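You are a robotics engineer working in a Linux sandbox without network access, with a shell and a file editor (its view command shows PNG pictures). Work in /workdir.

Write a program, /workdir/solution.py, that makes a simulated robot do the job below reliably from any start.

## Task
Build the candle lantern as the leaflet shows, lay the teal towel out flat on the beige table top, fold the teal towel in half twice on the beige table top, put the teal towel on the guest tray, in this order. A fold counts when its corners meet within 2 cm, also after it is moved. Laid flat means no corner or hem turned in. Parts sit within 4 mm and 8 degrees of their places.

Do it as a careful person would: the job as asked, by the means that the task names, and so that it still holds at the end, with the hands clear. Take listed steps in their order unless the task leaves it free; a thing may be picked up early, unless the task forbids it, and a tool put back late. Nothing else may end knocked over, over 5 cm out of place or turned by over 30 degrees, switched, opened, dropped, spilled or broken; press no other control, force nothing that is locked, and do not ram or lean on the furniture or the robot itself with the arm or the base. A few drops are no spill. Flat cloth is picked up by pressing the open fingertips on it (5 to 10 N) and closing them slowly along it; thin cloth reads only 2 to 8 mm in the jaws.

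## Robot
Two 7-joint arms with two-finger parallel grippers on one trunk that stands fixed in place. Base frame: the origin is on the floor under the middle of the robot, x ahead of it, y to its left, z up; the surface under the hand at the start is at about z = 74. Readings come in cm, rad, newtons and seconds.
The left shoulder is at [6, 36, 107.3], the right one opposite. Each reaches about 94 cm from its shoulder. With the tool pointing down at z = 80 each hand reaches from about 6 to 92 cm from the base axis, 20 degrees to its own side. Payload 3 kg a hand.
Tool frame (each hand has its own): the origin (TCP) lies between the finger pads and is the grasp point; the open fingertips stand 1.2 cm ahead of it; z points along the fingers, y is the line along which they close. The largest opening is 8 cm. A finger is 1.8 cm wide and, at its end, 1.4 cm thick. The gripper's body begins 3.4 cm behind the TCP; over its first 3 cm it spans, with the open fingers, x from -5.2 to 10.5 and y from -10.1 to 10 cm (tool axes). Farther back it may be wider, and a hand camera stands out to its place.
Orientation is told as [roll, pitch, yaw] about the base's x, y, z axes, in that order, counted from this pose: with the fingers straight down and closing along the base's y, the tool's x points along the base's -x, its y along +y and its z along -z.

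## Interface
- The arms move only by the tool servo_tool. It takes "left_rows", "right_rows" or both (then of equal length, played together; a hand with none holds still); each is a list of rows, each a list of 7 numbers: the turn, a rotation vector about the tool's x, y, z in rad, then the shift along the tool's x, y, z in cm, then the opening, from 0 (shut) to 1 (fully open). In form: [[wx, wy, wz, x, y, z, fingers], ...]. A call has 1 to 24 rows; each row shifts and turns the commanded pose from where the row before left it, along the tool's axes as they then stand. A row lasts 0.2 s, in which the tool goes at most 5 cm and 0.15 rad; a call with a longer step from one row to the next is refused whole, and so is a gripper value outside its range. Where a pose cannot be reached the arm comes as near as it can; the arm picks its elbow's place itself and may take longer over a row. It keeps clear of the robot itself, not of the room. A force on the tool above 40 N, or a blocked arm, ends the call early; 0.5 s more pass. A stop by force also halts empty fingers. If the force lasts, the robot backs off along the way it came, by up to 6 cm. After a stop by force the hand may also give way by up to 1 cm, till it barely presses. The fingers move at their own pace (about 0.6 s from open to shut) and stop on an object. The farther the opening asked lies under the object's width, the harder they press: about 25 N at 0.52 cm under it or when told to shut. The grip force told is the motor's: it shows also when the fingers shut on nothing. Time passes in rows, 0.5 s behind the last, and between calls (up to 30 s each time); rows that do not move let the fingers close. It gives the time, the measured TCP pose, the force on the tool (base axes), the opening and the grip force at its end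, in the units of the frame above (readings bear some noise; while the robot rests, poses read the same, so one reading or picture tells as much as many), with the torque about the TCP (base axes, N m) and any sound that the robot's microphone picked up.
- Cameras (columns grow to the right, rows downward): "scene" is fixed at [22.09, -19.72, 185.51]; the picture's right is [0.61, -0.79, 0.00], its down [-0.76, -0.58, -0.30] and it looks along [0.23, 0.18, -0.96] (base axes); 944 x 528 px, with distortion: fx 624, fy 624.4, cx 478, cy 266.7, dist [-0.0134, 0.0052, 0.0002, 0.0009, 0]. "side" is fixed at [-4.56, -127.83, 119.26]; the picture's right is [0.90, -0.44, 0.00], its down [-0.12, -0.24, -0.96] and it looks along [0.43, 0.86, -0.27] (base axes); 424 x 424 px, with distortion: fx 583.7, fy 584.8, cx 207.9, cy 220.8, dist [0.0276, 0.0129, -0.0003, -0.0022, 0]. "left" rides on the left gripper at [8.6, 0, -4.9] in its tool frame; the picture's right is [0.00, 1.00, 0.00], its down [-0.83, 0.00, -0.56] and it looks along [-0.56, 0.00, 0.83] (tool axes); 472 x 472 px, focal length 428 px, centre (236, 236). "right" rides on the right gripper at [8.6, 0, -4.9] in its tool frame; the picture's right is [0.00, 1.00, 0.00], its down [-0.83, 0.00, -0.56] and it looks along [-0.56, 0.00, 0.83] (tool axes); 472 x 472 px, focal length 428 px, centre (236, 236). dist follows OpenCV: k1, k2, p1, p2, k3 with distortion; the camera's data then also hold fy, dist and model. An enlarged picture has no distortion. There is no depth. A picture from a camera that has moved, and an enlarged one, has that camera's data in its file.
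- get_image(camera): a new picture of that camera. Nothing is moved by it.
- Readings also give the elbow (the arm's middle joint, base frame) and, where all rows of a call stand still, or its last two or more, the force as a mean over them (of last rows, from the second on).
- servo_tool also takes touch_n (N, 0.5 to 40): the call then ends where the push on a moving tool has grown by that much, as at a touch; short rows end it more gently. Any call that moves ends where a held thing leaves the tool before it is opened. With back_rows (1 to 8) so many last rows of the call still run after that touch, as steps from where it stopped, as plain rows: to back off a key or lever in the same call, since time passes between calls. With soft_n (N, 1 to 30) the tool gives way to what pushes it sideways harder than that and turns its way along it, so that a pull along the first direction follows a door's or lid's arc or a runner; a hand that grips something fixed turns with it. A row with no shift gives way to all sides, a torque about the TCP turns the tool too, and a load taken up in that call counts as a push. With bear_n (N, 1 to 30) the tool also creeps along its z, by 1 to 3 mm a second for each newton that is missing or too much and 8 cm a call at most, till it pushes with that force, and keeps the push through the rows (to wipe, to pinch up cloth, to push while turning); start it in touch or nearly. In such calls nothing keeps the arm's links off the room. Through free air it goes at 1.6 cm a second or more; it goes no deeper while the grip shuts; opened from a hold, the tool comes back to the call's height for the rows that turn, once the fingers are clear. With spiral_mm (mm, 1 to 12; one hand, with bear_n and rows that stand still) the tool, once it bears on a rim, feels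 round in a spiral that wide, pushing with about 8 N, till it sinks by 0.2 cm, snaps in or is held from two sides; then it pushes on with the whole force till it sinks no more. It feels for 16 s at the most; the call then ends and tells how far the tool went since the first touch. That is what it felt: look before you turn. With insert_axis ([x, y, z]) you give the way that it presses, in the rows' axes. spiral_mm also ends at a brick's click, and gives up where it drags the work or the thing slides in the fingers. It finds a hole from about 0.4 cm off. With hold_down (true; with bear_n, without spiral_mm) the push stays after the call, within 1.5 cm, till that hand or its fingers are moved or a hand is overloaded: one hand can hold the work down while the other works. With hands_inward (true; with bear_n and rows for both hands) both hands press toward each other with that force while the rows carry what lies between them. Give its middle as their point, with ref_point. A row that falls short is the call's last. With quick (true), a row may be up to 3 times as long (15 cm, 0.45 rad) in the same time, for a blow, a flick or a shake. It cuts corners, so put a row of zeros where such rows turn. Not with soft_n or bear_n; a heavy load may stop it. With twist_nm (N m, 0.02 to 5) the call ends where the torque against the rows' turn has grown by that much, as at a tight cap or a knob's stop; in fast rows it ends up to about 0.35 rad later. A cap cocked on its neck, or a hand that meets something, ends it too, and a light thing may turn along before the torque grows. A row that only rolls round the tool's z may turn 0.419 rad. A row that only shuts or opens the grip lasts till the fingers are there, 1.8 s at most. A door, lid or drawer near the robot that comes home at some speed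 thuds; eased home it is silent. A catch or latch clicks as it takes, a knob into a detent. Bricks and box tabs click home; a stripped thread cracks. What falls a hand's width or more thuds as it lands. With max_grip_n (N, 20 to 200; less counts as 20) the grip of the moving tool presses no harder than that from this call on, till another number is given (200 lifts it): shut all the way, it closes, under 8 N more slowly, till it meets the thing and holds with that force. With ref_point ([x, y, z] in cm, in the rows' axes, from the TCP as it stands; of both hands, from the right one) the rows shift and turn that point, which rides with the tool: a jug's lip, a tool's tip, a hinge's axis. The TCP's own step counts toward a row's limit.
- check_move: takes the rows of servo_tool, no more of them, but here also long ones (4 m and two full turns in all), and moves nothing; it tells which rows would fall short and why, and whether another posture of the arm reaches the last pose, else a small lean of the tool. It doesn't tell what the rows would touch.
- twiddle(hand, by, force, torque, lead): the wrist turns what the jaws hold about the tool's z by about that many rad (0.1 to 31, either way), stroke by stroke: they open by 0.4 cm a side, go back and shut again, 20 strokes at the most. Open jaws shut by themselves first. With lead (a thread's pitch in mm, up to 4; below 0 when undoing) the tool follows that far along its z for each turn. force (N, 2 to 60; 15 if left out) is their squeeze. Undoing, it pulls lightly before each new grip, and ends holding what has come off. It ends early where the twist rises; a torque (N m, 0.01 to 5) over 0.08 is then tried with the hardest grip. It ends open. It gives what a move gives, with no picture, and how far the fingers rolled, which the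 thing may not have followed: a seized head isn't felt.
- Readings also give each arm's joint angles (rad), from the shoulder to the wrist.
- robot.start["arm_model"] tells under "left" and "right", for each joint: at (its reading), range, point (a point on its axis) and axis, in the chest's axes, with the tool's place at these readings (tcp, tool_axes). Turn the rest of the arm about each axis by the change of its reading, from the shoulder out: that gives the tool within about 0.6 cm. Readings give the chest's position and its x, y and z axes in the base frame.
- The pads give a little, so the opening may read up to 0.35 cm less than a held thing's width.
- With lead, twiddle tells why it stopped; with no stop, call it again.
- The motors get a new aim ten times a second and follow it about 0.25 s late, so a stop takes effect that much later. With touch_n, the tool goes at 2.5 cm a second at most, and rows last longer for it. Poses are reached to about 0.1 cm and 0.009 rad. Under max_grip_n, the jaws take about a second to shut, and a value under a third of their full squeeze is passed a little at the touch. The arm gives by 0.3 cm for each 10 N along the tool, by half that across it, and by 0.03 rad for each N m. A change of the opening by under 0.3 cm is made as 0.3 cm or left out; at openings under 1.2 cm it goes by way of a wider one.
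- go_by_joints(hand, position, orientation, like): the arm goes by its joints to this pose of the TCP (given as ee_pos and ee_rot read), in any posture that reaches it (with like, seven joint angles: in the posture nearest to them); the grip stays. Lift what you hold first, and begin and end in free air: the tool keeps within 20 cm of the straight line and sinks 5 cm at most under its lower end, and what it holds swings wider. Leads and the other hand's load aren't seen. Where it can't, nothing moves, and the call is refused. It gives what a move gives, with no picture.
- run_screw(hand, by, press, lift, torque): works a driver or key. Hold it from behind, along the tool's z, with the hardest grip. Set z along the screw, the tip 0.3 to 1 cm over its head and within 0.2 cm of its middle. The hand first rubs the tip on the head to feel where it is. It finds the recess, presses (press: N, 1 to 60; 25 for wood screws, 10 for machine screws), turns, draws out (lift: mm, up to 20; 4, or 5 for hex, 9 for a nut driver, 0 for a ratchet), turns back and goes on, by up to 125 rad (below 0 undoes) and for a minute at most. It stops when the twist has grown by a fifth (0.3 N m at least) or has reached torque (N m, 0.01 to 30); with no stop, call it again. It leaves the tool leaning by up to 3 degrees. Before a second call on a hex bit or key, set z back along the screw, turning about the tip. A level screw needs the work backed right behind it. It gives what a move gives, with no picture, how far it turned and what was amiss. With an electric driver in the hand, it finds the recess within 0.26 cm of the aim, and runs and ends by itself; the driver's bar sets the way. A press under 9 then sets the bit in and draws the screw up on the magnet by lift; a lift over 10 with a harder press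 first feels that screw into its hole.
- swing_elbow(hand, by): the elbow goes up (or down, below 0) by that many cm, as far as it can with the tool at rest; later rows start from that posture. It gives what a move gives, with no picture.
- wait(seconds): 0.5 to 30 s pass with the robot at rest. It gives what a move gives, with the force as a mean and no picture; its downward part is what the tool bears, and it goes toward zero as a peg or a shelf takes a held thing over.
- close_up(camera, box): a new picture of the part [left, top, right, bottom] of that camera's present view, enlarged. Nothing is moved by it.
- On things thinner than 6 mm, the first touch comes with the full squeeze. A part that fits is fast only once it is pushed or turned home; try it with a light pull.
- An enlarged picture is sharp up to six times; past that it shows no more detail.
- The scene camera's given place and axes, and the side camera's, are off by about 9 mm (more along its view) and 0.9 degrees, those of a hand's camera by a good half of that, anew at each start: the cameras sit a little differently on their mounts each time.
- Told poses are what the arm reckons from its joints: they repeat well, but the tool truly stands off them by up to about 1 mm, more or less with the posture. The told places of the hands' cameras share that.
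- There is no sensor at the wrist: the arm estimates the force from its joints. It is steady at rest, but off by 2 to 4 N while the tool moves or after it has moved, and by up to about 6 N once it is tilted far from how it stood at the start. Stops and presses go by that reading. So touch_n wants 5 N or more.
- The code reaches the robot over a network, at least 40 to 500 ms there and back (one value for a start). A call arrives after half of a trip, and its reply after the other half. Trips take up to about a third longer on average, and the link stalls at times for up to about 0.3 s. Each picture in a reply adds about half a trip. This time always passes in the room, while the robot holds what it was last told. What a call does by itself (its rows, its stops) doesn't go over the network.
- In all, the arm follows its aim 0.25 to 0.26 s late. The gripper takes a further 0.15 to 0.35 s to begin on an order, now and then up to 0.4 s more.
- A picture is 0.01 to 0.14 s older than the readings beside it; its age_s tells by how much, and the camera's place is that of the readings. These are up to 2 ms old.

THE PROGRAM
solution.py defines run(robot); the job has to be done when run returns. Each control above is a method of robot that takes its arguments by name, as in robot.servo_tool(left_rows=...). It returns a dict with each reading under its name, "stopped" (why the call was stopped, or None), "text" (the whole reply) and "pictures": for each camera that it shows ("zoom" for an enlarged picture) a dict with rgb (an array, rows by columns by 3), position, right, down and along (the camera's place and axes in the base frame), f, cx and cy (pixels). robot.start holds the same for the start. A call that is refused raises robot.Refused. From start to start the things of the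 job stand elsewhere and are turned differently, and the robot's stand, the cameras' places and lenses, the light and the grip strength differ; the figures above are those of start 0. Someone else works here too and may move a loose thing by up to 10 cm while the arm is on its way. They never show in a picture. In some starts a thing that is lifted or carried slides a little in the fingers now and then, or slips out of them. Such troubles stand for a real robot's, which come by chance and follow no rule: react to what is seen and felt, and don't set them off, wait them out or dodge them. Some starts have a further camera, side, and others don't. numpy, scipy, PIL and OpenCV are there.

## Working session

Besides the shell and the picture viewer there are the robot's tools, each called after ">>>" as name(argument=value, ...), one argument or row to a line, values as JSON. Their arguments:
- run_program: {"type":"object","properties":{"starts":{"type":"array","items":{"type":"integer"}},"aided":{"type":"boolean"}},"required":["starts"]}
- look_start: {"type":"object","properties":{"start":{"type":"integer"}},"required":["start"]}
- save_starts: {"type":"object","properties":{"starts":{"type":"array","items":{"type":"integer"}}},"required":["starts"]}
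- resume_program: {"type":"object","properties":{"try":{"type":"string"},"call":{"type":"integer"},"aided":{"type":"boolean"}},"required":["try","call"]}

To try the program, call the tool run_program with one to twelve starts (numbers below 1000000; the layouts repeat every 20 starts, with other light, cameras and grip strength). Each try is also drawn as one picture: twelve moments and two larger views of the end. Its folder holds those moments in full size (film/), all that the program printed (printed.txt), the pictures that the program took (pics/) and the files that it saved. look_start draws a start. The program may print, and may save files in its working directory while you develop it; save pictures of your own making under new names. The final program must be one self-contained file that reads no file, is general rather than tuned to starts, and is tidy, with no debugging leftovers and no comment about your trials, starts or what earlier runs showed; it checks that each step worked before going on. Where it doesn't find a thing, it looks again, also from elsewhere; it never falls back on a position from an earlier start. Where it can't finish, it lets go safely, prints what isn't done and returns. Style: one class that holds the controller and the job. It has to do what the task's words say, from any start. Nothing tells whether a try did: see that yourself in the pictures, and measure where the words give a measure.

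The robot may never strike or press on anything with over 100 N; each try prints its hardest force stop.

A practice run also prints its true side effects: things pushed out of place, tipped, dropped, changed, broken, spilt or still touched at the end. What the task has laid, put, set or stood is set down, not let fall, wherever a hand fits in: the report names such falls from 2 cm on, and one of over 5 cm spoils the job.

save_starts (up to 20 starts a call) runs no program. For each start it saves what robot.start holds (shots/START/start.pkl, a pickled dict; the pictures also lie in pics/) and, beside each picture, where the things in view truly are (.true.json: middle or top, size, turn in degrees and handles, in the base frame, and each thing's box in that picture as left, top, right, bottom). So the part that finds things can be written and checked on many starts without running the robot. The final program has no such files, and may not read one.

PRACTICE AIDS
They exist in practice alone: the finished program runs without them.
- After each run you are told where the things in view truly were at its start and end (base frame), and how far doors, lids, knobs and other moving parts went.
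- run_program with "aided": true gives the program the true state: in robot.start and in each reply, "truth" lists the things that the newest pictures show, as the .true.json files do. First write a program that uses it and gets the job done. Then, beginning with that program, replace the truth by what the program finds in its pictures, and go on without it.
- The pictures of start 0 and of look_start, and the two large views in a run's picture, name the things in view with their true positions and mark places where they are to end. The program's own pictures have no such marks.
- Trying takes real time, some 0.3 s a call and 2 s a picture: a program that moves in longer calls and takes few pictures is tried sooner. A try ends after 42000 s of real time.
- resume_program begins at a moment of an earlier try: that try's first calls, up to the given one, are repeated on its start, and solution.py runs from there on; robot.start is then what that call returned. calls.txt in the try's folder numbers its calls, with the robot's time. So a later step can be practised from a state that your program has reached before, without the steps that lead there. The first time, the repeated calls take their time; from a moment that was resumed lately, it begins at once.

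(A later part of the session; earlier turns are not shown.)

```bash
cd /workdir && sed -n 420,880p src/main.py
```

```text
        grey = np.ma.mean(np.ma.stack(greys), 0)

        def edge(band, axis, places, outward):
            profile = np.where(band.count(axis) > 25, np.ma.median(band, axis).filled(0), np.nan)
            shown = ~np.isnan(profile)
            wood = largest(ndimage.binary_closing(shown & (np.nan_to_num(profile) < 0.09), iterations=3))
            return outward * np.max(outward * places[wood])

        self.near = edge(grey[:, GRID_Y > self.tray.middle[1] + 15], 1, GRID_X, -1)
        self.wall = edge(grey[(GRID_X > self.near + 2) & (GRID_X < self.near + 32)], 0, GRID_Y, 1)

    def find_leaflet(self, views, least):
        """Finds the foot of the standing leaflet: a line with wood before it and paper behind it."""
        votes = 0
        for view in views:
            red, blue, _, seen = self.chart(view, 0)
            paper = (blue - red > 0.3) & (red + blue / 2 > -0.12)
            votes = votes + seen * (1.0 * paper - (np.abs(blue - red) < 0.12))
        votes = np.sign(votes).astype(np.float32)[::2, ::2]
        offsets = lattice(*[np.arange(-65, 66) * 2 * CELL] * 2)
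        best = (0, None, None)
        for angle in np.radians(np.arange(-30, 31, 1.5)):
            back = vec(math.cos(angle), math.sin(angle))
            depth, side = offsets @ back, np.abs(offsets @ across(back)) - LEAFLET.width / 2
            inside = (depth > 0) & (depth < 2) & (side < 0)
            kernel = (2.0 * inside - ((np.abs(depth) < 2) & (side < 3))).reshape(131, 131)
            scores = cv2.filter2D(votes, -1, kernel / np.abs(kernel).sum(), borderType=cv2.BORDER_CONSTANT)
            row, column = np.unravel_index(scores.argmax(), scores.shape)
            if scores.max() > best[0]:
                best = scores.max(), vec(GRID_X[2 * row], GRID_Y[2 * column]), back
        if best[0] > least:
            self.leaflet = Record(foot=best[1], back=best[2])

    def barred(self, ground):
        """Which of these places hold no loose part: those under the leaflet, in the pocket or seen to be empty."""
        depth, side = ((ground - self.leaflet.foot) @ np.c_[self.leaflet.back, across(self.leaflet.back)]).T
        barred = (np.linalg.norm(ground - self.pocket[:2], axis=1) < 5) | ((depth > -2) & (np.abs(side) < LEAFLET.width / 2 + 1))
        for place in self.mirages:
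            barred |= np.linalg.norm(ground - place[:2], axis=1) < 1
        return barred

    def find_parts(self, names, views):
        """Finds standing parts by their rims, which agree between the views only at the right height."""
        ground = lattice(np.arange(self.near + 1, self.near + 58, 0.3), np.arange(-62, self.wall, 0.3))
        shape = (len(np.unique(ground[:, 0])), -1)
        angles = np.linspace(0, 2 * math.pi, 20, endpoint=False)
        found = {}
        for name in names:
            part = PARTS[name]
            centres = np.c_[ground, np.full(len(ground), TABLE + part.height)]
            total, count = np.zeros(len(ground)), np.zeros(len(ground))
            for view in views:
                inner = ndimage.minimum_filter(view.free, 41, mode="constant")
                column, row = np.clip(self.pixels(view, centres), 0, len(inner) - 1).astype(int).T
                seen = inner[row, column] > 0
                if seen.any():
                    scores = np.zeros(len(ground))
                    scores[seen] = self.ring_scores(view, part.radii[:1], centres[seen], angles)
                    scores[cv2.blur(view.tint[..., 0], (15, 15))[row, column] < -0.27] /= 2    # the towel's weave
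                    total += seen * np.log(ndimage.maximum_filter(scores.reshape(shape), 3).ravel() + 0.02)
                    count += seen
            scores = np.exp((total + math.log(0.4)) / (count + 1))
            scores[(count < 2) | self.barred(ground)] = 0
            for other, foot in {**self.places, **found}.items():
                if other in found or other not in names:
                    scores[np.linalg.norm(ground - foot[:2], axis=1) < 4] = 0
            if scores.max() > part.clarity:
                found[name] = above(ground[scores.argmax()], 0)
        self.places.update(found)
        return found

    def fallen_spots(self, name, views):
        """Up to three places that have the colour of a part, the likeliest first."""
        part, total, count = PARTS[name], 0, 0
        for view in views:
            red, blue, _, seen = self.chart(view, part.radii[0])
            total = total + seen * ~is_teal(red, blue) * np.clip((blue - red) / part.hue, 0, 1)
            count = count + seen
        ground = lattice(GRID_X, GRID_Y)
        scores = cv2.GaussianBlur(total / (count + 0.3), (0, 0), 8).ravel()
        scores[self.barred(ground) | (np.abs(ground[:, 0] - self.near - 30) > 28) | (ground[:, 1] > self.wall - 2)] = 0
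        spots = [foot[:2] for foot in self.places.values()]
        for _ in range(3):
            for spot in spots:
                scores[np.linalg.norm(ground - spot, axis=1) < 6] = 0
            if scores.max() > 0.28:
                spots.append(ground[scores.argmax()])
        return spots[len(self.places):]

    def fit_fallen(self, view, name, spot):
        """How a part lies near a spot: its middle, and the ways that its top may point; or None."""
        part = PARTS[name]
        middle, angle, step, turns = above(spot, part.radii[0]), 0.0, 0.2, np.arange(0, math.pi, 0.09)
        for span in (15, 4, 3):
            centres = middle + step * lattice(*[np.arange(-span, span + 1)] * 2, [0])
            scores = np.array([self.fallen_scores(view, part, centres, angle + turn) for turn in turns])
            turn, centre = np.unravel_index(scores.argmax(), scores.shape)
            middle, angle, step, turns = centres[centre], angle + turns[turn], step / 2, np.linspace(-0.4, 0.4, 5) * step
        if scores.max() < 0.48:
            return None

        def wick(top):
            points = middle + (part.height / 2 + 0.6) * top + np.outer(np.arange(-0.6, 0.61, 0.05), np.cross(top, (0, 0, 1)))
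            light = cv2.remap(view.tint, self.pixels(view, points[None]), None, cv2.INTER_LINEAR)[0, :, 2]
            return np.max(ndimage.grey_closing(light, 11) - light)

        tops = [end * vec(math.cos(angle), math.sin(angle), 0) for end in (1, -1)]
        return Record(middle=middle, tops=[max(tops, key=wick)] if name == "candle" else tops, score=scores.max())

    def part_views(self):
        """Views of the left part of the table, where the lantern's parts are laid out."""
        left = min(self.wall - 22, 43)
        spots = [(20, left - 14), (20, left), (32, left - 3), (32, left - 17)]
        return list(self.views_from("left", [self.overlook("left", (self.near + x, y), 52, 0.45) for x, y in spots]))

    def survey(self):
        """Finds the tray, the table's edges, the leaflet and the parts, and calibrates both cameras."""
        self.travel({"left": self.viewpoint(above((46, 28), 0), 56, 0.5)})
        far_view = self.find_tray()
        self.find_edges([self.look("left")])
        views = self.part_views()
        self.find_edges(views)
        for shift, least in ((0, 0.6), (8, 0.55), (-8, 0.45)):
            spot = self.near + 34 + shift, self.tray.middle[1] + 26
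            views += self.views_from("right", [self.overlook("right", spot, 52, 0.3)])
            self.find_leaflet(views, least)
            if self.leaflet:
                break
        else:
            raise RuntimeError("the leaflet was not found")
        self.find_parts(list(PARTS), views[:4])
        for _ in range(3):
            poses = [self.viewpoint(self.pocket, *stance)
                     for stance in ((19, 0.4, 0), (10, 0, 0), (13, 0, 1.3), (18, 0, 0.2), (13, 0, -1.5))]
            poses = [pose for pose in poses if self.strain("right", *pose[:2]) < 1]
            if self.calibrate("right", POCKET.radii, self.pocket, [far_view, *self.views_from("right", poses)]):
                break
            far_view = self.find_tray()
        else:
            raise RuntimeError("the tray's pocket was not found")
        self.find_tray()
        self.park("right")
        for name in sorted(self.places, key=lambda name: np.linalg.norm(self.places[name][:2] - (55, 25))):
            rim = self.places[name] + (0, 0, PARTS[name].height)
            close = max(11, 17 - PARTS[name].height)
            poses = [self.viewpoint(rim, *stance) for stance in ((21, 0.2, -1), (21, 0.2, 0), (close, 0, 0.3), (20, 0.2, 1))]
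            poses = [pose for pose in poses if self.strain("left", *pose[:2]) < 1 and self.room(*pose[:2]) > 2]
            if len(poses) > 2 and self.calibrate("left", PARTS[name].radii, rim, list(self.views_from("left", poses))):
                break

    def find_towel(self, view, height=0.4):
        """The towel's outline in a view: its points, area and rectangle, and its tips, sharpest first."""
        red, blue, _, seen = self.chart(view, height)
        mask = ndimage.binary_opening(seen & is_teal(red, blue))
        mask = largest(ndimage.binary_fill_holes(ndimage.binary_closing(mask, iterations=2)))
        points = cells(mask)
        if len(points) * CELL ** 2 < 15:
            return None
        disc = cv2.getStructuringElement(cv2.MORPH_ELLIPSE, (25, 25)).astype(np.float32)
        angles = 360 * cv2.filter2D((mask | ~seen).astype(np.float32), -1, disc / disc.sum())
        rim = mask & ~ndimage.binary_erosion(mask) & (angles < max(155, angles[mask].min() + 10))
        tips = []
        for angle, point in sorted(zip(angles[rim], cells(rim)), key=lambda pair: pair[0]):
            if all(np.linalg.norm(point - tip.point) > 2.6 for tip in tips):
                inward = unit(points[np.linalg.norm(points - point, axis=1) < 4.5].mean(0) - point)
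                tips.append(Record(point=point, inward=inward, angle=float(angle)))
        return Record(points=points, area=len(points) * CELL ** 2, tips=tips, box=rectangle(points), view=view,
                      whole=not (ndimage.binary_dilation(mask, iterations=3) & ~seen).any())

    def hem_score(self, view, start, end):
        """The share of the way between two points along which the view shows an unbroken hem."""
        shares, offsets = lattice(np.linspace(0.08, 0.92, 50), np.arange(-2.5, 2.55, 0.1)).T
        points = start + np.outer(shares, end - start) + np.outer(offsets, unit(across(end - start)))
        pixels = self.pixels(view, np.c_[points, np.full(len(points), TABLE + 0.8)]).reshape(50, -1, 2)
        strip = cv2.remap(view.tint, pixels, None, cv2.INTER_LINEAR)
        steps = np.linalg.norm(ndimage.gaussian_filter(strip, (0.8, 1, 0), order=(0, 1, 0)), axis=2)
        best = np.zeros(steps.shape[1])
        for row in np.clip(steps / 0.02 - 0.5, 0, 1):
            best = ndimage.maximum_filter1d(best, 5) + row
        return best.max() / len(steps)

    def find_corners(self, view, tip, ways):
        """Measures how well the layers of the folded towel meet at its free corner, which is near tip.

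        Counted along the two ways that lead inward from there, outer is the corner of the outline and
        top that of the top layer: the innermost point from which an edge runs along each way.
        """
        ticks = np.arange(-3, 8, 0.05)
        ground = lattice(ticks, ticks)
        pixels = self.pixels(view, tip + np.c_[ground @ ways, np.zeros(len(ground))]).reshape(len(ticks), -1, 2)
        patch = cv2.remap(np.log(view.picture["rgb"].astype(np.float32) + 20), pixels, None, cv2.INTER_LINEAR)
        red, blue, _ = cv2.split(cv2.remap(view.tint, pixels, None, cv2.INTER_LINEAR))
        cloth = largest(ndimage.binary_opening(is_teal(red, blue), iterations=2))
        runs = []
        for image in (patch, patch.transpose(1, 0, 2)):
            slope = ndimage.gaussian_filter(image, (1.3, 3, 0), order=(1, 0, 0))
            edge = np.linalg.norm(slope - ndimage.gaussian_filter1d(slope, 3, 0), axis=2)
            run = np.clip(0.4 * edge / np.median(edge[120:, 120:]) - 0.6, 0, 1)
            for column in reversed(range(len(ticks) - 2)):
                onward = np.maximum(run[:, column + 1], 0.98 * ndimage.maximum_filter1d(run[:, column + 2], 3))
                run[:, column] = 0.975 * onward + 0.025 * run[:, column]
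            runs.append(run)
        scores = ndimage.gaussian_filter(np.minimum(runs[0], runs[1].T) * ndimage.binary_dilation(cloth, iterations=6), 1)[:160, :160]
        if scores.max() < 0.65 or not cloth.any():
            raise RuntimeError("the folded towel shows no corner")
        rim = ground[cloth.ravel()]
        outer = rim[rim.sum(1) < rim.sum(1).min() + 3].min(0)
        peaks = scores == ndimage.maximum_filter(scores, 11)
        corners, scores = ticks[np.argwhere(peaks)], scores[peaks]
        clearest = scores[np.linalg.norm(corners - outer, axis=1) > 0.7].max()
        corners = corners[scores >= np.clip(clearest - 0.05, 0.65, 0.8)]
        top = corners[corners.sum(1).argmax()]
        return Record(outer=tip[:2] + outer @ ways, top=tip[:2] + top @ ways, lag=top - outer,
                      spread=np.linalg.norm(corners - outer, axis=1).max())

    # ------------------------------------------------------------------ the lantern

    def sight_ring(self, hand, radii, guess, axes):
        """Hovers over a ring and measures its centre, always from the same place in the tool's axes."""
        for _ in range(3):
            self.travel({hand: (guess - axes @ (2.5, 0, 13), axes)})
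            view = self.look(hand)
            centre, score = self.fit_ring(view, radii, guess, 2.0)
            if score < 0.45:
                return None, view
            if np.linalg.norm(centre - guess) < 0.8:
                break
            guess = centre
        return centre, view

    def foot_offset(self, view, name):
        """How far along the tool's x a held part's foot stands, by the arc that faces the camera."""
        part, (position, axes) = PARTS[name], self.pose[view.hand]
        angles = heading(axes[:, 0]) + np.linspace(-1.15, 1.15, 48)
        foot, score = self.fit_ring(view, part.radii[:1], position - (0, 0, part.grip), 0.9, angles=angles)
        return (foot - position)[:2] @ axes[:2, 0] if score > 0.4 else None

    def search(self, name):
        """Looks for a part that is not where it was: round that place, then all over the table."""
        sweeps = [("left", [(self.near + x, self.wall - y) for x in (10, 24, 36) for y in (22, 38)]),
                  ("right", [(self.near + x, self.tray.middle[1] + y) for y in (44, 22, 2) for x in (10, 24, 36)])]
        if name in self.last_seen:
            spot = self.last_seen.pop(name)[:2]
            spot[1] = min(spot[1], self.wall - 20)
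            sweeps.insert(0, ("left" if spot[1] > 5 else "right", spot + [(0, -6), (0, 5), (9, 0)]))
        for hand, spots in sweeps:
            self.park(OTHER[hand])
            poses = [self.overlook(hand, (max(x, 40), y), 50, 0.45 if x > 36 else 0.7) for x, y in spots]
            views = list(self.views_from(hand, poses))
            if self.find_parts([name], views):
                return
            if PARTS[name].hue and any(self.stand_up(name, spot) for spot in self.fallen_spots(name, views)):
                return
        self.mirages.clear()
        raise RuntimeError(f"the {name} was not found")

    def stand_up(self, name, spot):
        """Stands a part up that has fallen near a spot; returns whether it lay there.

        The hand takes it with the wrist leaning over its top and tips it upright. Where the arm has no
        room for that, the part is first laid down in a better place.
        """
        part, hand = PARTS[name], "left" if spot[1] > 8 else "right"
        shoulder = vec(6, 36 * SIDE[hand])
        self.park(OTHER[hand])
        for _ in range(3):
            lie = self.fit_fallen(self.look_down(hand, above(spot, part.radii[0]), 22), name, spot)
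            if not lie:
                return False
            grips = []
            for top, (pitch, flip) in itertools.product(lie.tops, ((0.85, 0), (0, 0), (0, math.pi))):
                point = above(lie.middle + (part.height / 2 - 0.56 * part.radii[0]) * top, max(part.radii[0], 2.2))
                grip = self.stance(hand, point, {wrap(heading(top) + flip): 0}, (pitch,))
                grip.point = point
                grip.cost += 20 * grip.fault - 10 * pitch * np.sign(top[:2] @ unit(spot - shoulder) + 0.35)
                grips.append(grip)
            grip = min(grips, key=lambda grip: grip.cost)
            self.travel({hand: (grip.point + (0, 0, 12), grip.axes, OPEN)})
            self.move({hand: [(grip.point + (0, 0, 5),)]}, 3)
            self.grasp(hand, name, grip.point)
            self.rise([hand], 10, 1.0)
            foot = self.free_spot([hand])
            spot, yaws = foot[:2], [wrap(heading(foot[:2] - shoulder) + turn) for turn in (-1.57, 1.57)]
            ease = {yaw: abs(wrap(yaw - grip.yaw)) for yaw in yaws}
            self.set_down(hand, foot, self.stance(hand, foot + (0, 0, part.grip), ease, (-0.62 if grip.pitch else 0,)).axes)
            if grip.pitch:
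                self.park(hand)
                return True
            del self.places[name]
        return False

    def part_stance(self, hand, name, foot, pitches):
        yaws = {yaw: 0.4 * abs(yaw) for yaw in np.arange(-1.8, 1.81, 0.2)}
        return self.stance(hand, foot + (0, 0, PARTS[name].grip), yaws, pitches, ignore=name)

    def grasp(self, hand, name, grip):
        if self.move({hand: [(grip,)]}, 0.5, touch_n=9) and self.at(hand)[2] > grip[2] + 0.4:
            raise RuntimeError(f"the fingers met something on the way down to the {name}")
        self.fingers([hand], [0])
        if not -0.6 < self.gap(hand) - 2 * PARTS[name].radii[0] < 0.3:
            raise RuntimeError(f"the fingers missed the {name}")
        self.held[hand] = name

    def pick(self, hand, name):
        """Takes a part by its sides, looking twice on the way down, and lifts it gently. Returns by how
        much foot_offset is out for this part."""
        part, foot = PARTS[name], self.places[name]
        stance = self.part_stance(hand, name, foot, (0, 0.15, 0.3, 0.45, -0.15) if hand == "left" else (0,))
        self.opening[hand] = OPEN
        rim, _ = self.sight_ring(hand, part.radii, foot + (0, 0, part.height), stance.axes)
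        if rim is not None:
            self.move({hand: [(rim + (0, 0, 6),), (rim + (0, 0, 3),)]}, 3)
            nearer, score = self.fit_ring(self.look(hand), part.radii, rim, 1.0, 1.2)
        if rim is None or score < 0.45 or math.dist(nearer[:2], rim[:2]) > 0.8:
            self.last_seen[name] = self.places.pop(name)
            self.mirages.append(foot)
            raise RuntimeError(f"the {name} is no longer where it was")
        self.places[name] = foot = rim - (0, 0, part.height)
        self.grasp(hand, name, foot + (0, 0, part.grip))
        expected = (foot - self.at(hand))[:2] @ self.pose[hand][1][:2, 0]
        seen = self.foot_offset(self.look(hand), name) if hand == "right" else None
        self.rise([hand], 8, 1.0)
        del self.places[name]
        return seen - expected if seen is not None and abs(seen - expected) < 0.35 else 0

    def free_spot(self, hands):
        """A place on the table, away from the other things, that these hands reach."""
        def freedom(xy):
            gaps = [np.linalg.norm(xy - foot[:2]) - 9 for foot in self.places.values()]
            gaps.append(np.linalg.norm(self.clutter - xy, axis=1).min() - 5)
            gaps += [4 - 2 * self.strain(hand, above(xy, height), attitude()) for hand in hands for height in (3, 20)]
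            return min(gaps) - 0.02 * np.linalg.norm(xy - self.at(hands[0])[:2]) - 0.2 * max(0, xy[1] - 14)

        spots = lattice(self.near + np.arange(7, 29, 2), np.arange(self.tray.middle[1] + 20, self.wall - 14, 2))
        return above(max(spots, key=freedom), 0)

    def set_down(self, hand, foot, axes=None):
        """Lowers the held part onto the table; without axes, the tool keeps the pitch that it has."""
        name = self.held[hand]
        grip = foot + (0, 0, PARTS[name].grip)
        if axes is None:
            axes = self.part_stance(hand, name, foot, (math.asin(self.pose[hand][1][2, 0]),)).axes
        self.travel({hand: (grip + (0, 0, 9), axes)})
        if self.move({hand: [(grip + (0, 0, 2),)]}, 0.5, touch_n=9):
            self.clutter = np.vstack([self.clutter, foot[:2]])
            self.rise([hand], 6)
            raise RuntimeError(f"something lies where the {name} was to stand")
        self.move({hand: [(above(foot, 1.7),)]}, 0.3, touch_n=6)
        self.fingers([hand], [OPEN])
        self.held[hand], self.places[name] = None, foot
        self.rise([hand], 12)

    def insert(self, name, bias):
        """Lowers the held part into its seat, lets go once it is home, and checks how it stands."""
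        part, cup = PARTS[name], PARTS["cup"]
        radii, height = (POCKET.radii, POCKET.height) if name == "cup" else (cup.radii, cup.seat + cup.height)
        axes = attitude()
        self.travel({"right": (above(self.pocket[:2] - 14 * self.tray.axis + (0, 15), part.grip + 9), axes)})
        for _ in range(4):
            target, view = self.sight_ring("right", radii, above(self.pocket, height), axes)
            if target is None:
                raise RuntimeError(f"the seat of the {name} is no longer where it was")
            self.pocket = above(target, POCKET.height)
            offset = self.foot_offset(view, name)
            if offset is None or abs(offset - bias) > 0.7:
                raise RuntimeError(f"the {name} has slid in the fingers")
            home = above(target - (offset - bias) * axes[:, 0], part.seat + part.grip)
            self.move({"right": [(above(home, part.lip + part.grip + 3),), (above(home, part.lip + part.grip + 1),)]}, 2.5)
            self.move({"right": [(home - (0, 0, 0.5),)]}, 0.4, touch_n=6)
            if 0.35 < self.at("right")[2] - home[2] < 2.3:
                self.fingers(["right"], [0, 0], bear_n=8, spiral_mm=3)
            if abs(self.at("right")[2] - home[2]) < 0.35:
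                break
            self.rise(["right"], part.lip + 1, 1.5)
        else:
            raise RuntimeError(f"the {name} does not go into its seat")
        self.fingers(["right"], [OPEN])
        self.held["right"], self.places[name] = None, above(target, part.seat)
        self.move({"right": [(above(self.at("right"), part.seat + part.height + 3),)]}, 2)
        if not self.seated(name):
            raise RuntimeError(f"the {name} does not stand in its seat")
        del self.places[name]

    def seated(self, name):
        part = PARTS[name]
        rim, _ = self.sight_ring("right", part.radii, above(self.pocket, part.seat + part.height), attitude())
        return rim is not None and np.linalg.norm((rim - self.pocket)[:2]) < 0.55

    def build_lantern(self):
        self.survey()
        self.clutter = self.look_at_towel().points[::20]
        for name in PARTS:
            self.mirages.clear()
            for _ in range(8):
                try:
                    if name not in self.places:
                        self.search(name)
                    if self.strain("right", self.places[name] + (3, 3, 20), attitude()) > 0:
                        self.park("right")
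                        self.pick("left", name)
                        self.set_down("left", self.free_spot(HANDS))
                    self.park("left")
                    self.insert(name, self.pick("right", name))
                    break
                except RuntimeError as trouble:
                    print(f"Setback: {trouble}")
                    self.let_go()
                    self.park("left")
                    self.find_tray()
            else:
                raise RuntimeError(f"the {name} could not be put in its place")

    # ------------------------------------------------------------------ handling cloth

    @property
    def bench(self):
        """The free stretch of table between the tray, the leaflet and the robot."""
        right = self.tray.middle[1] + (np.abs(self.tray.axis) @ (TRAY.width, TRAY.length)) / 2
        ends = [self.leaflet.foot + side * LEAFLET.width / 2 * across(self.leaflet.back) for side in (-1, 1)]
        return Record(near=max(self.near + 1.3, 25.5), far=min(end[0] for end in ends), middle=max(0, right + 29.5))

    def look_at_towel(self, spot=None, height=58):
        """Looks for the towel with the right hand, moving on till it sees all of it."""
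        self.park("left")
        middle = vec(max(self.near + 16.5, 42), self.bench.middle)
        spots = [middle if spot is None else spot, middle + (8, -25), middle + (8, 15), self.tray.middle]
        towel = None
        for _ in range(4):
            self.travel({"right": self.overlook("right", spots.pop(0) + (0.11 * height, 0), height, 0.4)})
            towel = self.find_towel(self.look("right")) or towel
            if towel and towel.whole:
                break
            if towel:
                spots.insert(0, towel.box.middle)
                height = 60
        if not towel:
            raise RuntimeError("the towel was not found")
        return towel

    def pinch(self, grips, opening, layers=1, start=5.3, outward=None, lift=(0, 0, 2), skim=None):
        """Presses the open fingertips on the cloth and closes them slowly along it; grips maps each hand
        to a spot and its axes. Returns the hands that came up empty.

        With outward, the spot is that of the inner fingertip, which stays there while the outer one
        comes from beyond the hem. That one is set so much lower that it takes the given number of
        layers. With skim, the tips close at that height without pressing, to take a top layer alone.
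        """
        def pose(hand, gap, height):
            spot, axes = grips[hand]
            point = above(spot, height)
            if outward is not None:
                sign = np.sign(axes[:2, 1] @ outward)
                slant = min(0.25, 0.3 * layers / gap) if layers > 1 else 0.08
                axes = tilted(axes, sign * axes[:2, 1], -TUNE.slant if skim else slant)
                point += sign * axes[:, 1] * gap / 2
            return on_tips(point, axes, gap)

        self.move({hand: [pose(hand, opening, start + 3), pose(hand, opening, start)] for hand in grips}, 3)
        if any(np.linalg.norm(self.at(hand) - pose(hand, opening, start)[0]) > 1 for hand in grips):
            raise RuntimeError("the towel lies out of reach")
        resting = np.mean([self.state[hand + "_wrist_force"][2] for hand in grips])
```

```bash
cd /workdir && sed -n 880,1365p src/main.py
```

```text
        resting = np.mean([self.state[hand + "_wrist_force"][2] for hand in grips])
        press = {} if skim and not TUNE.press else {"bear_n": 10 + float(np.clip(resting - 0.5, -1.5, 2.5))}
        lowest = skim - TUNE.slant * opening - TUNE.press if skim else 0.3 * layers + (0.1 if outward is None else -0.2)
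        self.move({hand: [pose(hand, opening, lowest)] for hand in grips}, 0.5, touch_n=8)
        gaps = [opening] * 2 + list(np.arange(opening, 0.7 + 0.45 * layers, -0.36))
        while gaps:
            steps = {}
            for hand in grips:
                height = self.at(hand)[2] - pose(hand, gaps[0], 0)[0][2]
                steps[hand] = [pose(hand, gap, height) for gap in gaps] + [(*pose(hand, gaps[-1] - 0.4, height)[:2], 0)] * 2
            if not self.play(steps, **press):
                break
            gaps = [gap for gap in gaps[1:] if gap < max(map(self.gap, grips)) - 0.1]
        else:
            self.fingers(grips, [0, 0])
        for hand in grips:
            self.held[hand] = "towel"
        goals = {hand: [(self.at(hand) + lift,)] for hand in grips}
        try:
            self.move(goals, 1.5)
        except RuntimeError:
            self.move(goals, 1.5)
        missed = [hand for hand in grips if self.gap(hand) < 0.15]
        for hand in missed:
            self.held[hand] = None
        return missed

    def check_hold(self, hands, least=0.1):
        if any(self.gap(hand) < least for hand in hands):
            raise RuntimeError("the towel slipped out of the fingers")

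    def release(self, hands, opening=4.0, still=None):
        """Opens the fingers slowly; with still, the finger that lies that way stays where it is."""
        steps = {}
        for hand in hands:
            position, axes = self.pose[hand]
            shift = 0 if still is None else -axes[:, 1] * np.sign(axes[:2, 1] @ still) / 2
            steps[hand] = [(position + shift * (gap - self.gap(hand)) + (0, 0, 0.03 * row), axes, gap)
                           for row, gap in enumerate(np.linspace(self.gap(hand) + 0.8, opening, 7), 1)]
            self.held[hand] = None
        self.play(steps)

    def turn_out(self, way, opening):
        """Lets go of a hem that has curled back, and sweeps it over with the trailing fingers."""
        self.release(HANDS, opening, way)
        sweep = ((opening / 2 + 0.5, 0.1), (opening / 2 + 3.7, 2.3), (opening / 2 + 3.7, 8))
        self.move({hand: [(self.at(hand) + (*(ahead * way), up), tilted(self.pose[hand][1], -way, 0.1)) for ahead, up in sweep]
                   for hand in HANDS}, 2)

    # ------------------------------------------------------------------ laying the towel flat

    def tip_grip(self, hand, tip, closing, inset=3.2, turn=0.0):
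        """Where and how to pinch a tip, the fingers closing about along the given direction."""
        xy = tip.point + inset * tip.inward
        yaws = {}
        for flip, (skew, cost) in itertools.product((-1, 1), ((0, 0), (-0.4, 1), (0.4, 1), (-0.8, 2), (0.8, 2), (1.57, 3))):
            yaw = wrap(heading(closing) + flip * math.pi / 2 + skew)
            later = SIDE[hand] * wrap(yaw + turn)
            yaws[yaw] = cost + 0.5 * abs(later + 0.6) + 3 * max(0, later - 1.4, -2.2 - later)
        stance = self.stance(hand, above(xy, 1.6), yaws)
        stance.xy = xy
        return stance

    def take_tip(self, hand, tip, crosswise=False):
        """Pinches a tip of the towel after a closer look; returns the way the cloth ran from it."""
        for attempt in range(4):
            grip = self.tip_grip(hand, tip, across(tip.inward) if crosswise else tip.inward)
            self.travel({hand: (above(tip.point + 2 * tip.inward, 16), grip.axes, OPEN)})
            towel = self.find_towel(self.look(hand))
            tips = [seen for seen in (towel.tips if towel else []) if np.linalg.norm(seen.point - tip.point) < 4 + attempt]
            if tips:
                tip = min(tips, key=lambda seen: np.linalg.norm(seen.point - tip.point) + seen.angle / 30)
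            elif not towel or np.linalg.norm(towel.points - tip.point - 3 * tip.inward, axis=1).min() > 1:
                break
            grip = self.tip_grip(hand, tip, across(tip.inward) if crosswise else tip.inward, 3.2 + 0.6 * attempt)
            if not self.pinch({hand: (grip.xy, grip.axes)}, 6.0 if attempt or crosswise else 5.0):
                return wrap(heading(tip.inward) - grip.yaw)
            crosswise = not crosswise
        raise RuntimeError("a tip of the towel could not be pinched")

    def stretch(self, span, yaws):
        """Lifts the towel with both hands and draws it taut; returns how far apart the hands are."""
        bench = self.bench
        x = max(bench.near + 23, 53)
        self.move({hand: [(above(self.at(hand), max(12, self.at(hand)[2] - TABLE)),),
                          (above((x, bench.middle + SIDE[hand] * span / 2), 34), attitude(yaws[hand]))]
                   for hand in HANDS})
        for _ in range(3):
            self.check_hold(HANDS)
            self.move({hand: [(above((x, bench.middle + SIDE[hand] * 27), 34),)] for hand in HANDS}, 0.5, touch_n=5)
            span = self.at("left")[1] - self.at("right")[1]
            if span > 53 or self.state["right_wrist_force"][1] - self.state["left_wrist_force"][1] > 4:
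                break
        self.check_hold(HANDS)
        return span

    def spread(self, span, yaws, length, margin):
        """Lays the towel, which hangs so long from both hands, on the bench from the far side to the near.
        Its hem meets the table in motion, so that it trails out. margin is the cloth in the fingers."""
        bench = self.bench
        end = bench.near + margin
        run = min(length + 8, bench.far + 0.3 - end)

        def path(hand, points):
            y = bench.middle + SIDE[hand] * span / 2
            axes = self.stance(hand, above((end, y), 2.4), {yaws[hand]: 0}).axes
            return [(above((end + back, y), height), axes) for back, height in points]

        self.move({hand: path(hand, [(run, length + 1.2)]) for hand in HANDS}, 3)
        self.note(self.robot.wait(seconds=1.5))
        self.check_hold(HANDS)
        curve = [(run - 3, length + 0.2), (run - 11, length - 2.7), (0.42 * run, 0.6 * length), (3.5, 4.4), (0, 2.4)]
        self.move({hand: path(hand, curve) for hand in HANDS}, 4.8)

    def trail(self, hand):
        """Hangs the towel from one hand and draws its end along the table; returns the tip of that end.

        The end has to meet the table at a shallow angle, or it rolls under and shows blunt.
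        """
        free, side, top = OTHER[hand], SIDE[hand], 56
        x, y = max(self.near + 18, 47), np.clip(self.bench.middle - side * 16, -16, 16)

        def pose(along, height):
            return above((x, y + side * along), height), attitude(0, -0.027 * max(0, height - 23))

        for attempt in range(4):
            self.park(free)
            self.move({hand: [pose(0, top)]})
            self.note(self.robot.wait(seconds=2))
            self.move({hand: [pose(26, top - 10.5), pose(45, 0.7 * top - 14.5)],
                       free: [(), self.viewpoint(above((x, y + side * 9), 0), 40, 0.3)]})
            self.check_hold([hand])
            tail = self.find_towel(self.look(free))
            tip = min(tail.tips, key=lambda tip: side * tip.point[1], default=None) if tail else None
            if not tip or side * (tip.point[1] - y) > 22:
                top = max(34, top - 11)
            elif tip.angle < 126 or attempt > 1:
                return tip
        raise RuntimeError("the towel's hanging end was not found")

    def spread_by_diagonal(self, towel, skip):
        """Hangs the towel by a tip and takes the tip that hangs lowest, till both are opposite corners.

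        A square tip is likely a true corner. So are those that trailed when the towel was last laid, and
        of a folded towel the near left one; of a heap, one toward the right hand is preferred. skip passes
        over tips that were tried in vain.
        """
        folded = towel.area > 0.85 * towel.box.length * towel.box.width
        liking = vec(-0.2, 0.2) if folded else vec(0.12, 0) if towel.area > 450 else vec(0.03, -0.06)

        def hand_for(tip):
            return "left" if tip.point[1] > self.bench.middle + 4 else "right"

        def cost(tip):
            return abs(tip.angle - 105) / 25 + self.tip_grip(hand_for(tip), tip, tip.inward).cost - liking @ tip.point

        tip = sorted(towel.tips, key=cost)[skip % len(towel.tips)]
        hand = hand_for(tip)
        self.park(OTHER[hand])
        runs = {hand: self.take_tip(hand, tip)}
        self.rise([hand], 30 if math.dist(tip.point, self.tray.middle) < TRAY.length / 2 else 6)
        for hangs in range(1, 5):
            free, side = OTHER[hand], SIDE[hand]
            if self.held[free]:
                self.move({hand: [(self.at(hand) + (0, 0, 6),)], free: [(self.at(free) + (0, side * 6, -8),)]}, 3)
                self.release([free], 5.0)
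                self.move({free: [(self.at(free) + (0, -side * 8, 6),)]})
            runs[free] = self.take_tip(free, self.trail(hand), crosswise=True)
            yaws = {key: float(np.clip(wrap(-SIDE[key] * math.pi / 2 - runs[key]), -1.5, 1.5)) for key in HANDS}
            span = self.stretch(np.linalg.norm(self.at("left") - self.at("right")), yaws)
            if span > (47, 45, 40, 0)[hangs - 1]:
                break
            hand = free
        self.spread(span - 4, yaws, 25.5, 5.0)
        self.release(HANDS)
        self.rise(HANDS, 8)

    def square_tips(self, towel):
        """For each corner of the towel's rectangle, nearest first, the square tip that lies in it, or None."""
        box = towel.box
        corners = [box.middle + a * box.length / 2 * box.axis + b * box.width / 2 * across(box.axis)
                   for a in (-1, 1) for b in (-1, 1)]
        return [next((tip for tip in towel.tips if tip.angle < 131 and np.linalg.norm(tip.point - corner) < 3), None)
                for corner in sorted(corners, key=lambda corner: corner[0])]

    def long_edge(self, towel):
        """A long edge to lift the towel by, with a grip for each end; or None.

        That is the near edge if it lies clean. Else it is the farthest one that shows from end to end,
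        for one that runs under other cloth would wrap the towel round itself.
        """
        pairs = [(pair, 1) for pair in itertools.combinations(towel.tips, 2)]
        near_tips = self.square_tips(towel)[:2]
        if all(near_tips) and towel.area > 0.9 * TOWEL.length * TOWEL.width and towel.box.width > TOWEL.width - 0.3:
            pairs.append((near_tips, -1))
        choices = []
        for pair, way in pairs:
            right, left = sorted(pair, key=lambda tip: tip.point[1])
            edge = left.point - right.point
            misfit, outward = np.linalg.norm(edge) - TOWEL.length, -way * unit(across(edge))
            behind = np.sum((towel.points - left.point) @ outward < 0) * CELL ** 2
            if edge[1] < 25 or not -7 < misfit < 2.5 or behind < 200 or min(left.angle, right.angle) > 135:
                continue
            score = self.hem_score(towel.view, right.point, left.point)
            if score > 0.66:
                tips, turn = {"left": left, "right": right}, math.pi / 2 - heading(edge)
                grips = {hand: self.tip_grip(hand, tips[hand], outward, turn=turn) for hand in HANDS}
                cost = abs(misfit) / 2 - 8 * score + sum(max(0, tip.angle - 112) / 15 - 0.2 * tip.point[0] for tip in pair)
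                if max(grip.fault for grip in grips.values()) < 1.5:
                    choices.append(Record(cost=cost + 50 * way, tips=tips, grips=grips, turn=turn, outward=outward))
        return min(choices, key=lambda choice: choice.cost, default=None)

    def spread_by_edge(self, edge):
        missed, margin = HANDS, 3.6
        self.travel({hand: (above(grip.xy, 15), grip.axes, 5.0) for hand, grip in edge.grips.items()})
        for extra in (0, 0.9, 1.8):
            spots = {hand: edge.grips[hand].xy + extra * edge.tips[hand].inward for hand in missed}
            if extra:
                missed = self.pinch({hand: (spots[hand], edge.grips[hand].axes) for hand in missed}, 5.0 + extra / 2, start=3.3)
            else:
                missed = self.pinch({hand: (spots[hand] - 0.3 * edge.tips[hand].inward - 1.5 * edge.outward, edge.grips[hand].axes)
                                     for hand in missed}, 4.4, 1, 3.3, edge.outward)
            if not missed:
                break
        else:
            raise RuntimeError("a corner of the towel could not be pinched")
        yaws = {hand: wrap(grip.yaw + edge.turn) for hand, grip in edge.grips.items()}
        span = self.stretch(min(np.linalg.norm(self.at("left") - self.at("right")), 36), yaws)
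        self.spread(span - (1.2 if span < 45 else 4), yaws, TOWEL.width + 1.7 - margin, margin)
        if edge.outward[0] > 0:
            self.turn_out(vec(-1, 0), 2.4)
        else:
            self.release(HANDS, 6.0, vec(1, 0))
            self.rise(HANDS, 8)

    def lies_flat(self, towel):
        """Whether the outline is that of the whole towel, with four square corners, all on the table."""
        return (all(self.square_tips(towel)) and towel.area > 0.962 * TOWEL.length * TOWEL.width
                and abs(towel.box.axis[1]) > 0.85 and towel.points[:, 0].min() > self.near - 0.6)

    def flatten(self):
        """Spreads the towel till it lies flat; returns its outline."""
        lifts = setbacks = 0
        for _ in range(24):
            try:
                towel = self.look_at_towel()
                if self.lies_flat(towel):
                    return towel
                edge = self.long_edge(towel) if lifts < 6 and setbacks < 2 else None
                lifts = lifts + 1 if edge else 0
                if edge:
                    self.spread_by_edge(edge)
                else:
                    self.spread_by_diagonal(towel, setbacks)
                setbacks = 0
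            except RuntimeError as trouble:
                print(f"Setback: {trouble}")
                setbacks += 1
                self.let_go()
        raise RuntimeError("the towel could not be laid flat")

    # ------------------------------------------------------------------ folding the towel

    @staticmethod
    def leftward(towel):
        """The axis of the towel's rectangle that points most to the left."""
        axis = max((towel.box.axis, across(towel.box.axis)), key=lambda axis: abs(axis[1]))
        return axis * np.sign(axis[1])

    @staticmethod
    def crossing(towel, axis, along):
        """The two ends of a cut across the towel, so far along an axis from its middle; the right one first."""
        lengthwise, crosswise = ((towel.points - towel.box.middle) @ np.c_[axis, across(axis)]).T
        cut = crosswise[np.abs(lengthwise - along) < 1]
        if not len(cut):
            raise RuntimeError("the towel's outline has a gap")
        return towel.box.middle + along * axis + np.outer(np.percentile(cut, (0.5, 99.5)), across(axis))

    def check_fold(self, towel, length, width):
        if not (-2 < towel.box.length - length < 3.5 and -1.5 < towel.box.width - width < 3
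                and towel.area > 0.85 * towel.box.length * towel.box.width):
            raise RuntimeError(f"the folded towel measures {towel.box.length:.1f} by {towel.box.width:.1f} cm")

    def folding_place(self):
        """Where the middle of the first fold is to lie: in reach, beside the tray and clear of the leaflet."""
        foot, back = self.leaflet.foot, self.leaflet.back

        def cost(place):
            x, y = place
            sides = np.clip(y + vec(-2, 24) - foot[1], -LEAFLET.width / 2, LEAFLET.width / 2)
            far = np.min(foot[0] - sides * back[1] / back[0]) - x - TOWEL.width / 2
            spare = x - TOWEL.width / 2 - self.near
            return (3 * max(0, 7.5 - far, -0.3 - spare, 40.5 - x) + 0.3 * max(0, 3.5 - spare) + 0.1 * abs(x - 51)
                    + 0.05 * abs(y + 9.5) + self.strain("left", above((x + 12, y), 3), attitude(0, 0.05, 0.1)))

        return min(lattice(np.arange(39, 66, 0.5), self.tray.middle[1] + np.arange(24.5, 45, 0.5)), key=cost)

    def first_fold(self, towel):
        """Lifts the towel by its short midline, so that it hangs double, and lays it down to the right.

        The upper layer gains on the lower one as both bend onto the table; the wrists lean along the
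        way to keep that bend small.
        """
        outward, reach = -across(self.leftward(towel)), TOWEL.width / 2 - 3.2
        x, y = self.folding_place()
        spots = {hand: self.crossing(towel, outward, SIDE[hand] * reach).mean(0) for hand in HANDS}
        lean = max((0.05, 0.15, 0.25), key=lambda pitch: pitch - sum(
            self.strain("left", above(xy, 2), attitude(0, pitch, 0.2)) for xy in (spots["left"], (x + reach, y))))
        roll = max((0.1, 0.2, TUNE.far), key=lambda roll: roll - self.strain("left", above((x + reach, y + 2), 4.6), attitude(0, lean, roll)))
        pitches, rolls = {"left": lean, "right": lean - 0.35}, {"left": -roll, "right": -TUNE.near}
        grips = {hand: (spots[hand], attitude(heading(outward) + TUNE.psi, pitches[hand])) for hand in HANDS}

        def paths(points):
            return {hand: [(above((x + SIDE[hand] * reach, y + back), height),
                            tilted(attitude(TUNE.psi, pitches[hand]), vec(0, 1), np.clip(rolls[hand], -most, most)))
                           for back, height, most in points] for hand in HANDS}

        self.travel({hand: (above(xy, 18) + (0, 6 * SIDE[hand], 0), axes, 6.0) for hand, (xy, axes) in grips.items()})
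        if self.pinch(grips, 6.0, start=2.0):
            raise RuntimeError("the towel's midline could not be pinched")
        self.move(paths([(towel.box.middle[1] - y, 12, 0), (towel.box.middle[1] - y + 2, 25, 0.5), (30, 24.3, 1.2)]), 3)
        self.note(self.robot.wait(seconds=1.5))
        self.check_hold(HANDS)
        self.move(paths([(26, 23.3, 1.2), (15, 19.9, 1.2), (10, 13.3, 1.0), (5, 7.5, 0.7), (2, 4.6, 0.35), (0, 3, 0.2)]), 4.8)
        self.release(HANDS)
        self.rise(HANDS, 8)
        half = self.look_at_towel(vec(x + 2, y + 10), 50)
        self.check_fold(half, TOWEL.width, TOWEL.length / 2)
        if math.dist(*self.crossing(half, self.leftward(half), 8)) > TOWEL.width + 1.3:
            raise RuntimeError("the first fold is askew")
        return half

    def second_fold(self, half):
        """Takes both layers at the far edge and turns them over, kept taut, onto the near edge; returns
        where the folded towel lies."""
        axis, margin = self.leftward(half), 4.6
        edge = np.array([self.crossing(half, axis, along)[0] for along in np.linspace(-5, 8, 6)])
        axis = unit(vec(np.polyfit(edge[:, 1], edge[:, 0], 1)[0], 1))
        outward, grips, paths = -across(axis), {}, {}
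        arc = [((1 + math.cos(angle)) / 2, 1.2 + 9.2 * math.sin(angle)) for angle in np.linspace(0.4, 2.8, 8)] + [(0, 2.8)]
        for hand in HANDS:
            along = (half.box.middle - edge.mean(0)) @ axis + SIDE[hand] * (half.box.width / 2 - (4.0 if hand == "left" else 3.2))
            spot = edge.mean(0) + along * axis
            axes = attitude(heading(outward) - SIDE[hand] * math.pi / 2, -0.25)
            grips[hand] = spot - margin * outward, axes
            first = spot - (margin + 0.5) * outward
            last = spot - (TOWEL.width - TUNE.end - TUNE.extra * (hand == "right")) * outward + TUNE.drift * axis
            paths[hand] = [on_tips(above(last + (first - last) * share, height), axes) for share, height in arc]
        self.travel({hand: (above(xy, 16), axes, margin + 0.8) for hand, (xy, axes) in grips.items()})
        self.pinch(grips, margin + 0.8, 2, 2.8, outward, lift=(*(-0.9 * outward), 2))
        self.check_hold(HANDS, 0.45)
        self.move(paths, 2.8)
        self.check_hold(HANDS, 0.3)
        self.turn_out(-outward, 3.2)
        middle = half.box.middle - TOWEL.width / 4 * outward
        self.square_up(middle, outward, 0, 1.75)
        return middle

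    def tug(self, corners, ways, floor, skim):
        """Scoops up the top layer at its corner and draws it out toward the other corners; returns how
        thick the cloth was that came up. More than one layer is put back as it lay."""
        axes = attitude(heading(ways[0]) + math.pi / 2, -0.2)
        pull = np.clip((0.1, 0.5) - corners.lag, -TUNE.pull, (0, 1)) @ ways
        spots = [corners.top + (TUNE.m, TUNE.inset + more) @ ways for more in (0, 0.6, 1.2, 1.8)]
        spot = next((spot for spot in spots if self.room(above(spot + pull, floor + 3.4), axes) > 0), spots[-1])
        self.travel({"right": (above(spot - 2 * ways[0], 14), axes, TUNE.m + 0.5)})
        self.pinch({"right": (spot, axes)}, TUNE.m + 0.5, 1, floor + 4.5, -ways[0], (0, 0, TUNE.lift), floor + skim)
        thickness, start = self.gap("right"), self.at("right")
        if not 0.15 < thickness < 0.57:
            pull *= 0
        self.move({"right": [(start + (*(0.6 * pull), 0),), (above(start[:2] + pull, floor + TUNE.drop),)]}, 0.9)
        self.release(["right"], TUNE.m + 1.3, ways[0])
        self.rise(["right"], 6, 2)
        return thickness

    def look_at_corners(self, tip, ways, floor):
        return self.find_corners(self.look_down("right", above(tip + ways.sum(0), floor + 2), 19), above(tip, floor + 2), ways)

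    def square_up(self, spot, foldward, floor, aim):
        """Makes the four corners of the twice-folded towel meet within aim if it can, and in any case
        within what the job allows. The last fold lies toward foldward; floor is what the towel lies on.

        The top layer goes round the others at that fold, and so falls short of them.
        """
        packet = self.look_at_towel(spot, 42)
        self.check_fold(packet, TOWEL.length / 2, TOWEL.width / 2)
        inward = across(packet.box.axis) * np.sign(across(packet.box.axis) @ foldward)
        ways = np.array([inward, -across(inward)])
        corners = self.look_at_corners(packet.box.middle - vec(packet.box.width, packet.box.length) / 2 @ ways, ways, floor)
        skim, tugs = TUNE.skim, 0
        while aim < corners.spread < 3.4 and tugs < (2 if corners.spread < 1.8 else 5):
            thickness = self.tug(corners, ways, floor, skim)
            skim += -0.2 if thickness < 0.15 else 0.2 if thickness > 0.57 else 0
            corners, tugs = self.look_at_corners(corners.outer, ways, floor), tugs + 1
        if corners.spread > 1.85:
            raise RuntimeError(f"the towel's corners lie {corners.spread:.1f} cm apart")

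    def put_on_tray(self, place):
        """Takes the folded towel by its last fold and draws it, fold first, over the rim into the tray."""
        self.find_tray()
        packet = self.look_at_towel(place, 42)
        axis, side = self.leftward(packet), across(self.tray.axis)
        outward, yaw = -across(axis), heading(axis)
        spot = self.crossing(packet, axis, 0)[0] - 5.5 * outward
        self.travel({"right": (above(spot, 16), attitude(yaw), 6.3)})
        self.pinch({"right": (spot, attitude(yaw))}, 6.3, 4, 4.0, outward)
        self.check_hold(["right"], 0.7)
        start, square = self.at("right")[:2], heading(self.tray.axis)
        bay = self.tray.middle + TRAY.bay * self.tray.axis
        turn = [(start + (4, -3), 5, yaw - 0.4, 0.1), (start + (5, -9), 5, yaw - 1, 0.2), (start + (4, -15), 5.5, square, 0.25)]
        enter = [(bay - 0.5 * self.tray.axis + back * side, height, square + 0.15 * (back < 20), lean)
                 for back, height, lean in ((21, 6, 0.3), (17, 8.5, 0.5), (3, 8.5, 0.5), (-1.5, 7.5, 0.5), (-2.4, 5, 0))]
        self.move({"right": [(above(xy, height), tilted(attitude(yaw), across(vec(math.cos(yaw), math.sin(yaw))), lean))
                             for xy, height, yaw, lean in turn + enter]}, 1.8)
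        self.check_hold(["right"], 0.5)
        self.move({"right": [(above(self.at("right"), 3.4),)]}, 0.5, touch_n=6)
        self.release(["right"], 6.5, side)
        self.rise(["right"], 8, 2)
        self.square_up(bay, -side, TRAY.floor, 1.65)
        packet = self.look_at_towel(bay, 42)
        if np.any(np.abs((packet.points - bay) @ np.c_[self.tray.axis, side]).max(0) > vec(*TRAY.bay_size) / 2 + 1.5):
            raise RuntimeError("the towel does not lie within the tray")

    def serve_towel(self):
        for _ in range(6):
            towel = self.flatten()
            try:
                self.put_on_tray(self.second_fold(self.first_fold(towel)))
                return
            except RuntimeError as trouble:
                print(f"Setback: {trouble}")
                self.let_go()
        raise RuntimeError("the towel could not be folded and laid on the tray")

    # ------------------------------------------------------------------ the job

    def lay_down(self, hand):
        """Lays whatever a hand holds on a free part of the table."""
        if self.held[hand] in PARTS:
            self.set_down(hand, self.free_spot([hand]))
            return
        x, y = max(self.near + 14, 46), self.bench.middle
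        self.travel({hand: (above((x, y - 6 * SIDE[hand]), 26), attitude())})
        self.move({hand: [(above((x, y + 12 * SIDE[hand]), 9),)]}, 3)
        self.move({hand: [(above(self.at(hand), 4),)]}, 0.5, touch_n=8)
        self.release([hand])

    def let_go(self):
        """Sets down whatever the hands still hold and takes them clear."""
        for hand in HANDS:
            name = self.held[hand]
            if name in PARTS:
                self.fingers([hand], [0])
                self.last_seen[name] = self.at(hand)
            if self.gap(hand) < (2 * PARTS[name].radii[0] - 0.6 if name in PARTS else 0.1):
                self.held[hand] = None
        if all(self.held.values()):
            self.held["left"] = None
        for hand in sorted(HANDS, key=lambda hand: bool(self.held[hand])):
            for _ in range(3):
                try:
                    if self.held[hand]:
                        self.lay_down(hand)
                    if self.gap(hand) < OPEN - 2:
                        self.fingers([hand], [min(OPEN, self.gap(hand) + 3)])
                    self.park(hand)
                    break
                except (RuntimeError, self.robot.Refused) as trouble:
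                    print(f"Setback: {trouble}")

    def run(self):
        steps = [("the lantern", self.build_lantern), ("the towel", self.serve_towel)]
        while steps:
            try:
                steps[0][1]()
                steps.pop(0)
            except (RuntimeError, self.robot.Refused) as trouble:
                print(f"Not done: {' and '.join(name for name, _ in steps)} ({trouble}).")
                self.let_go()
                return
        self.park("right")
        print("Done: the lantern is built and the folded towel lies on the tray.")


def run(robot):
    Job(robot).run()
```

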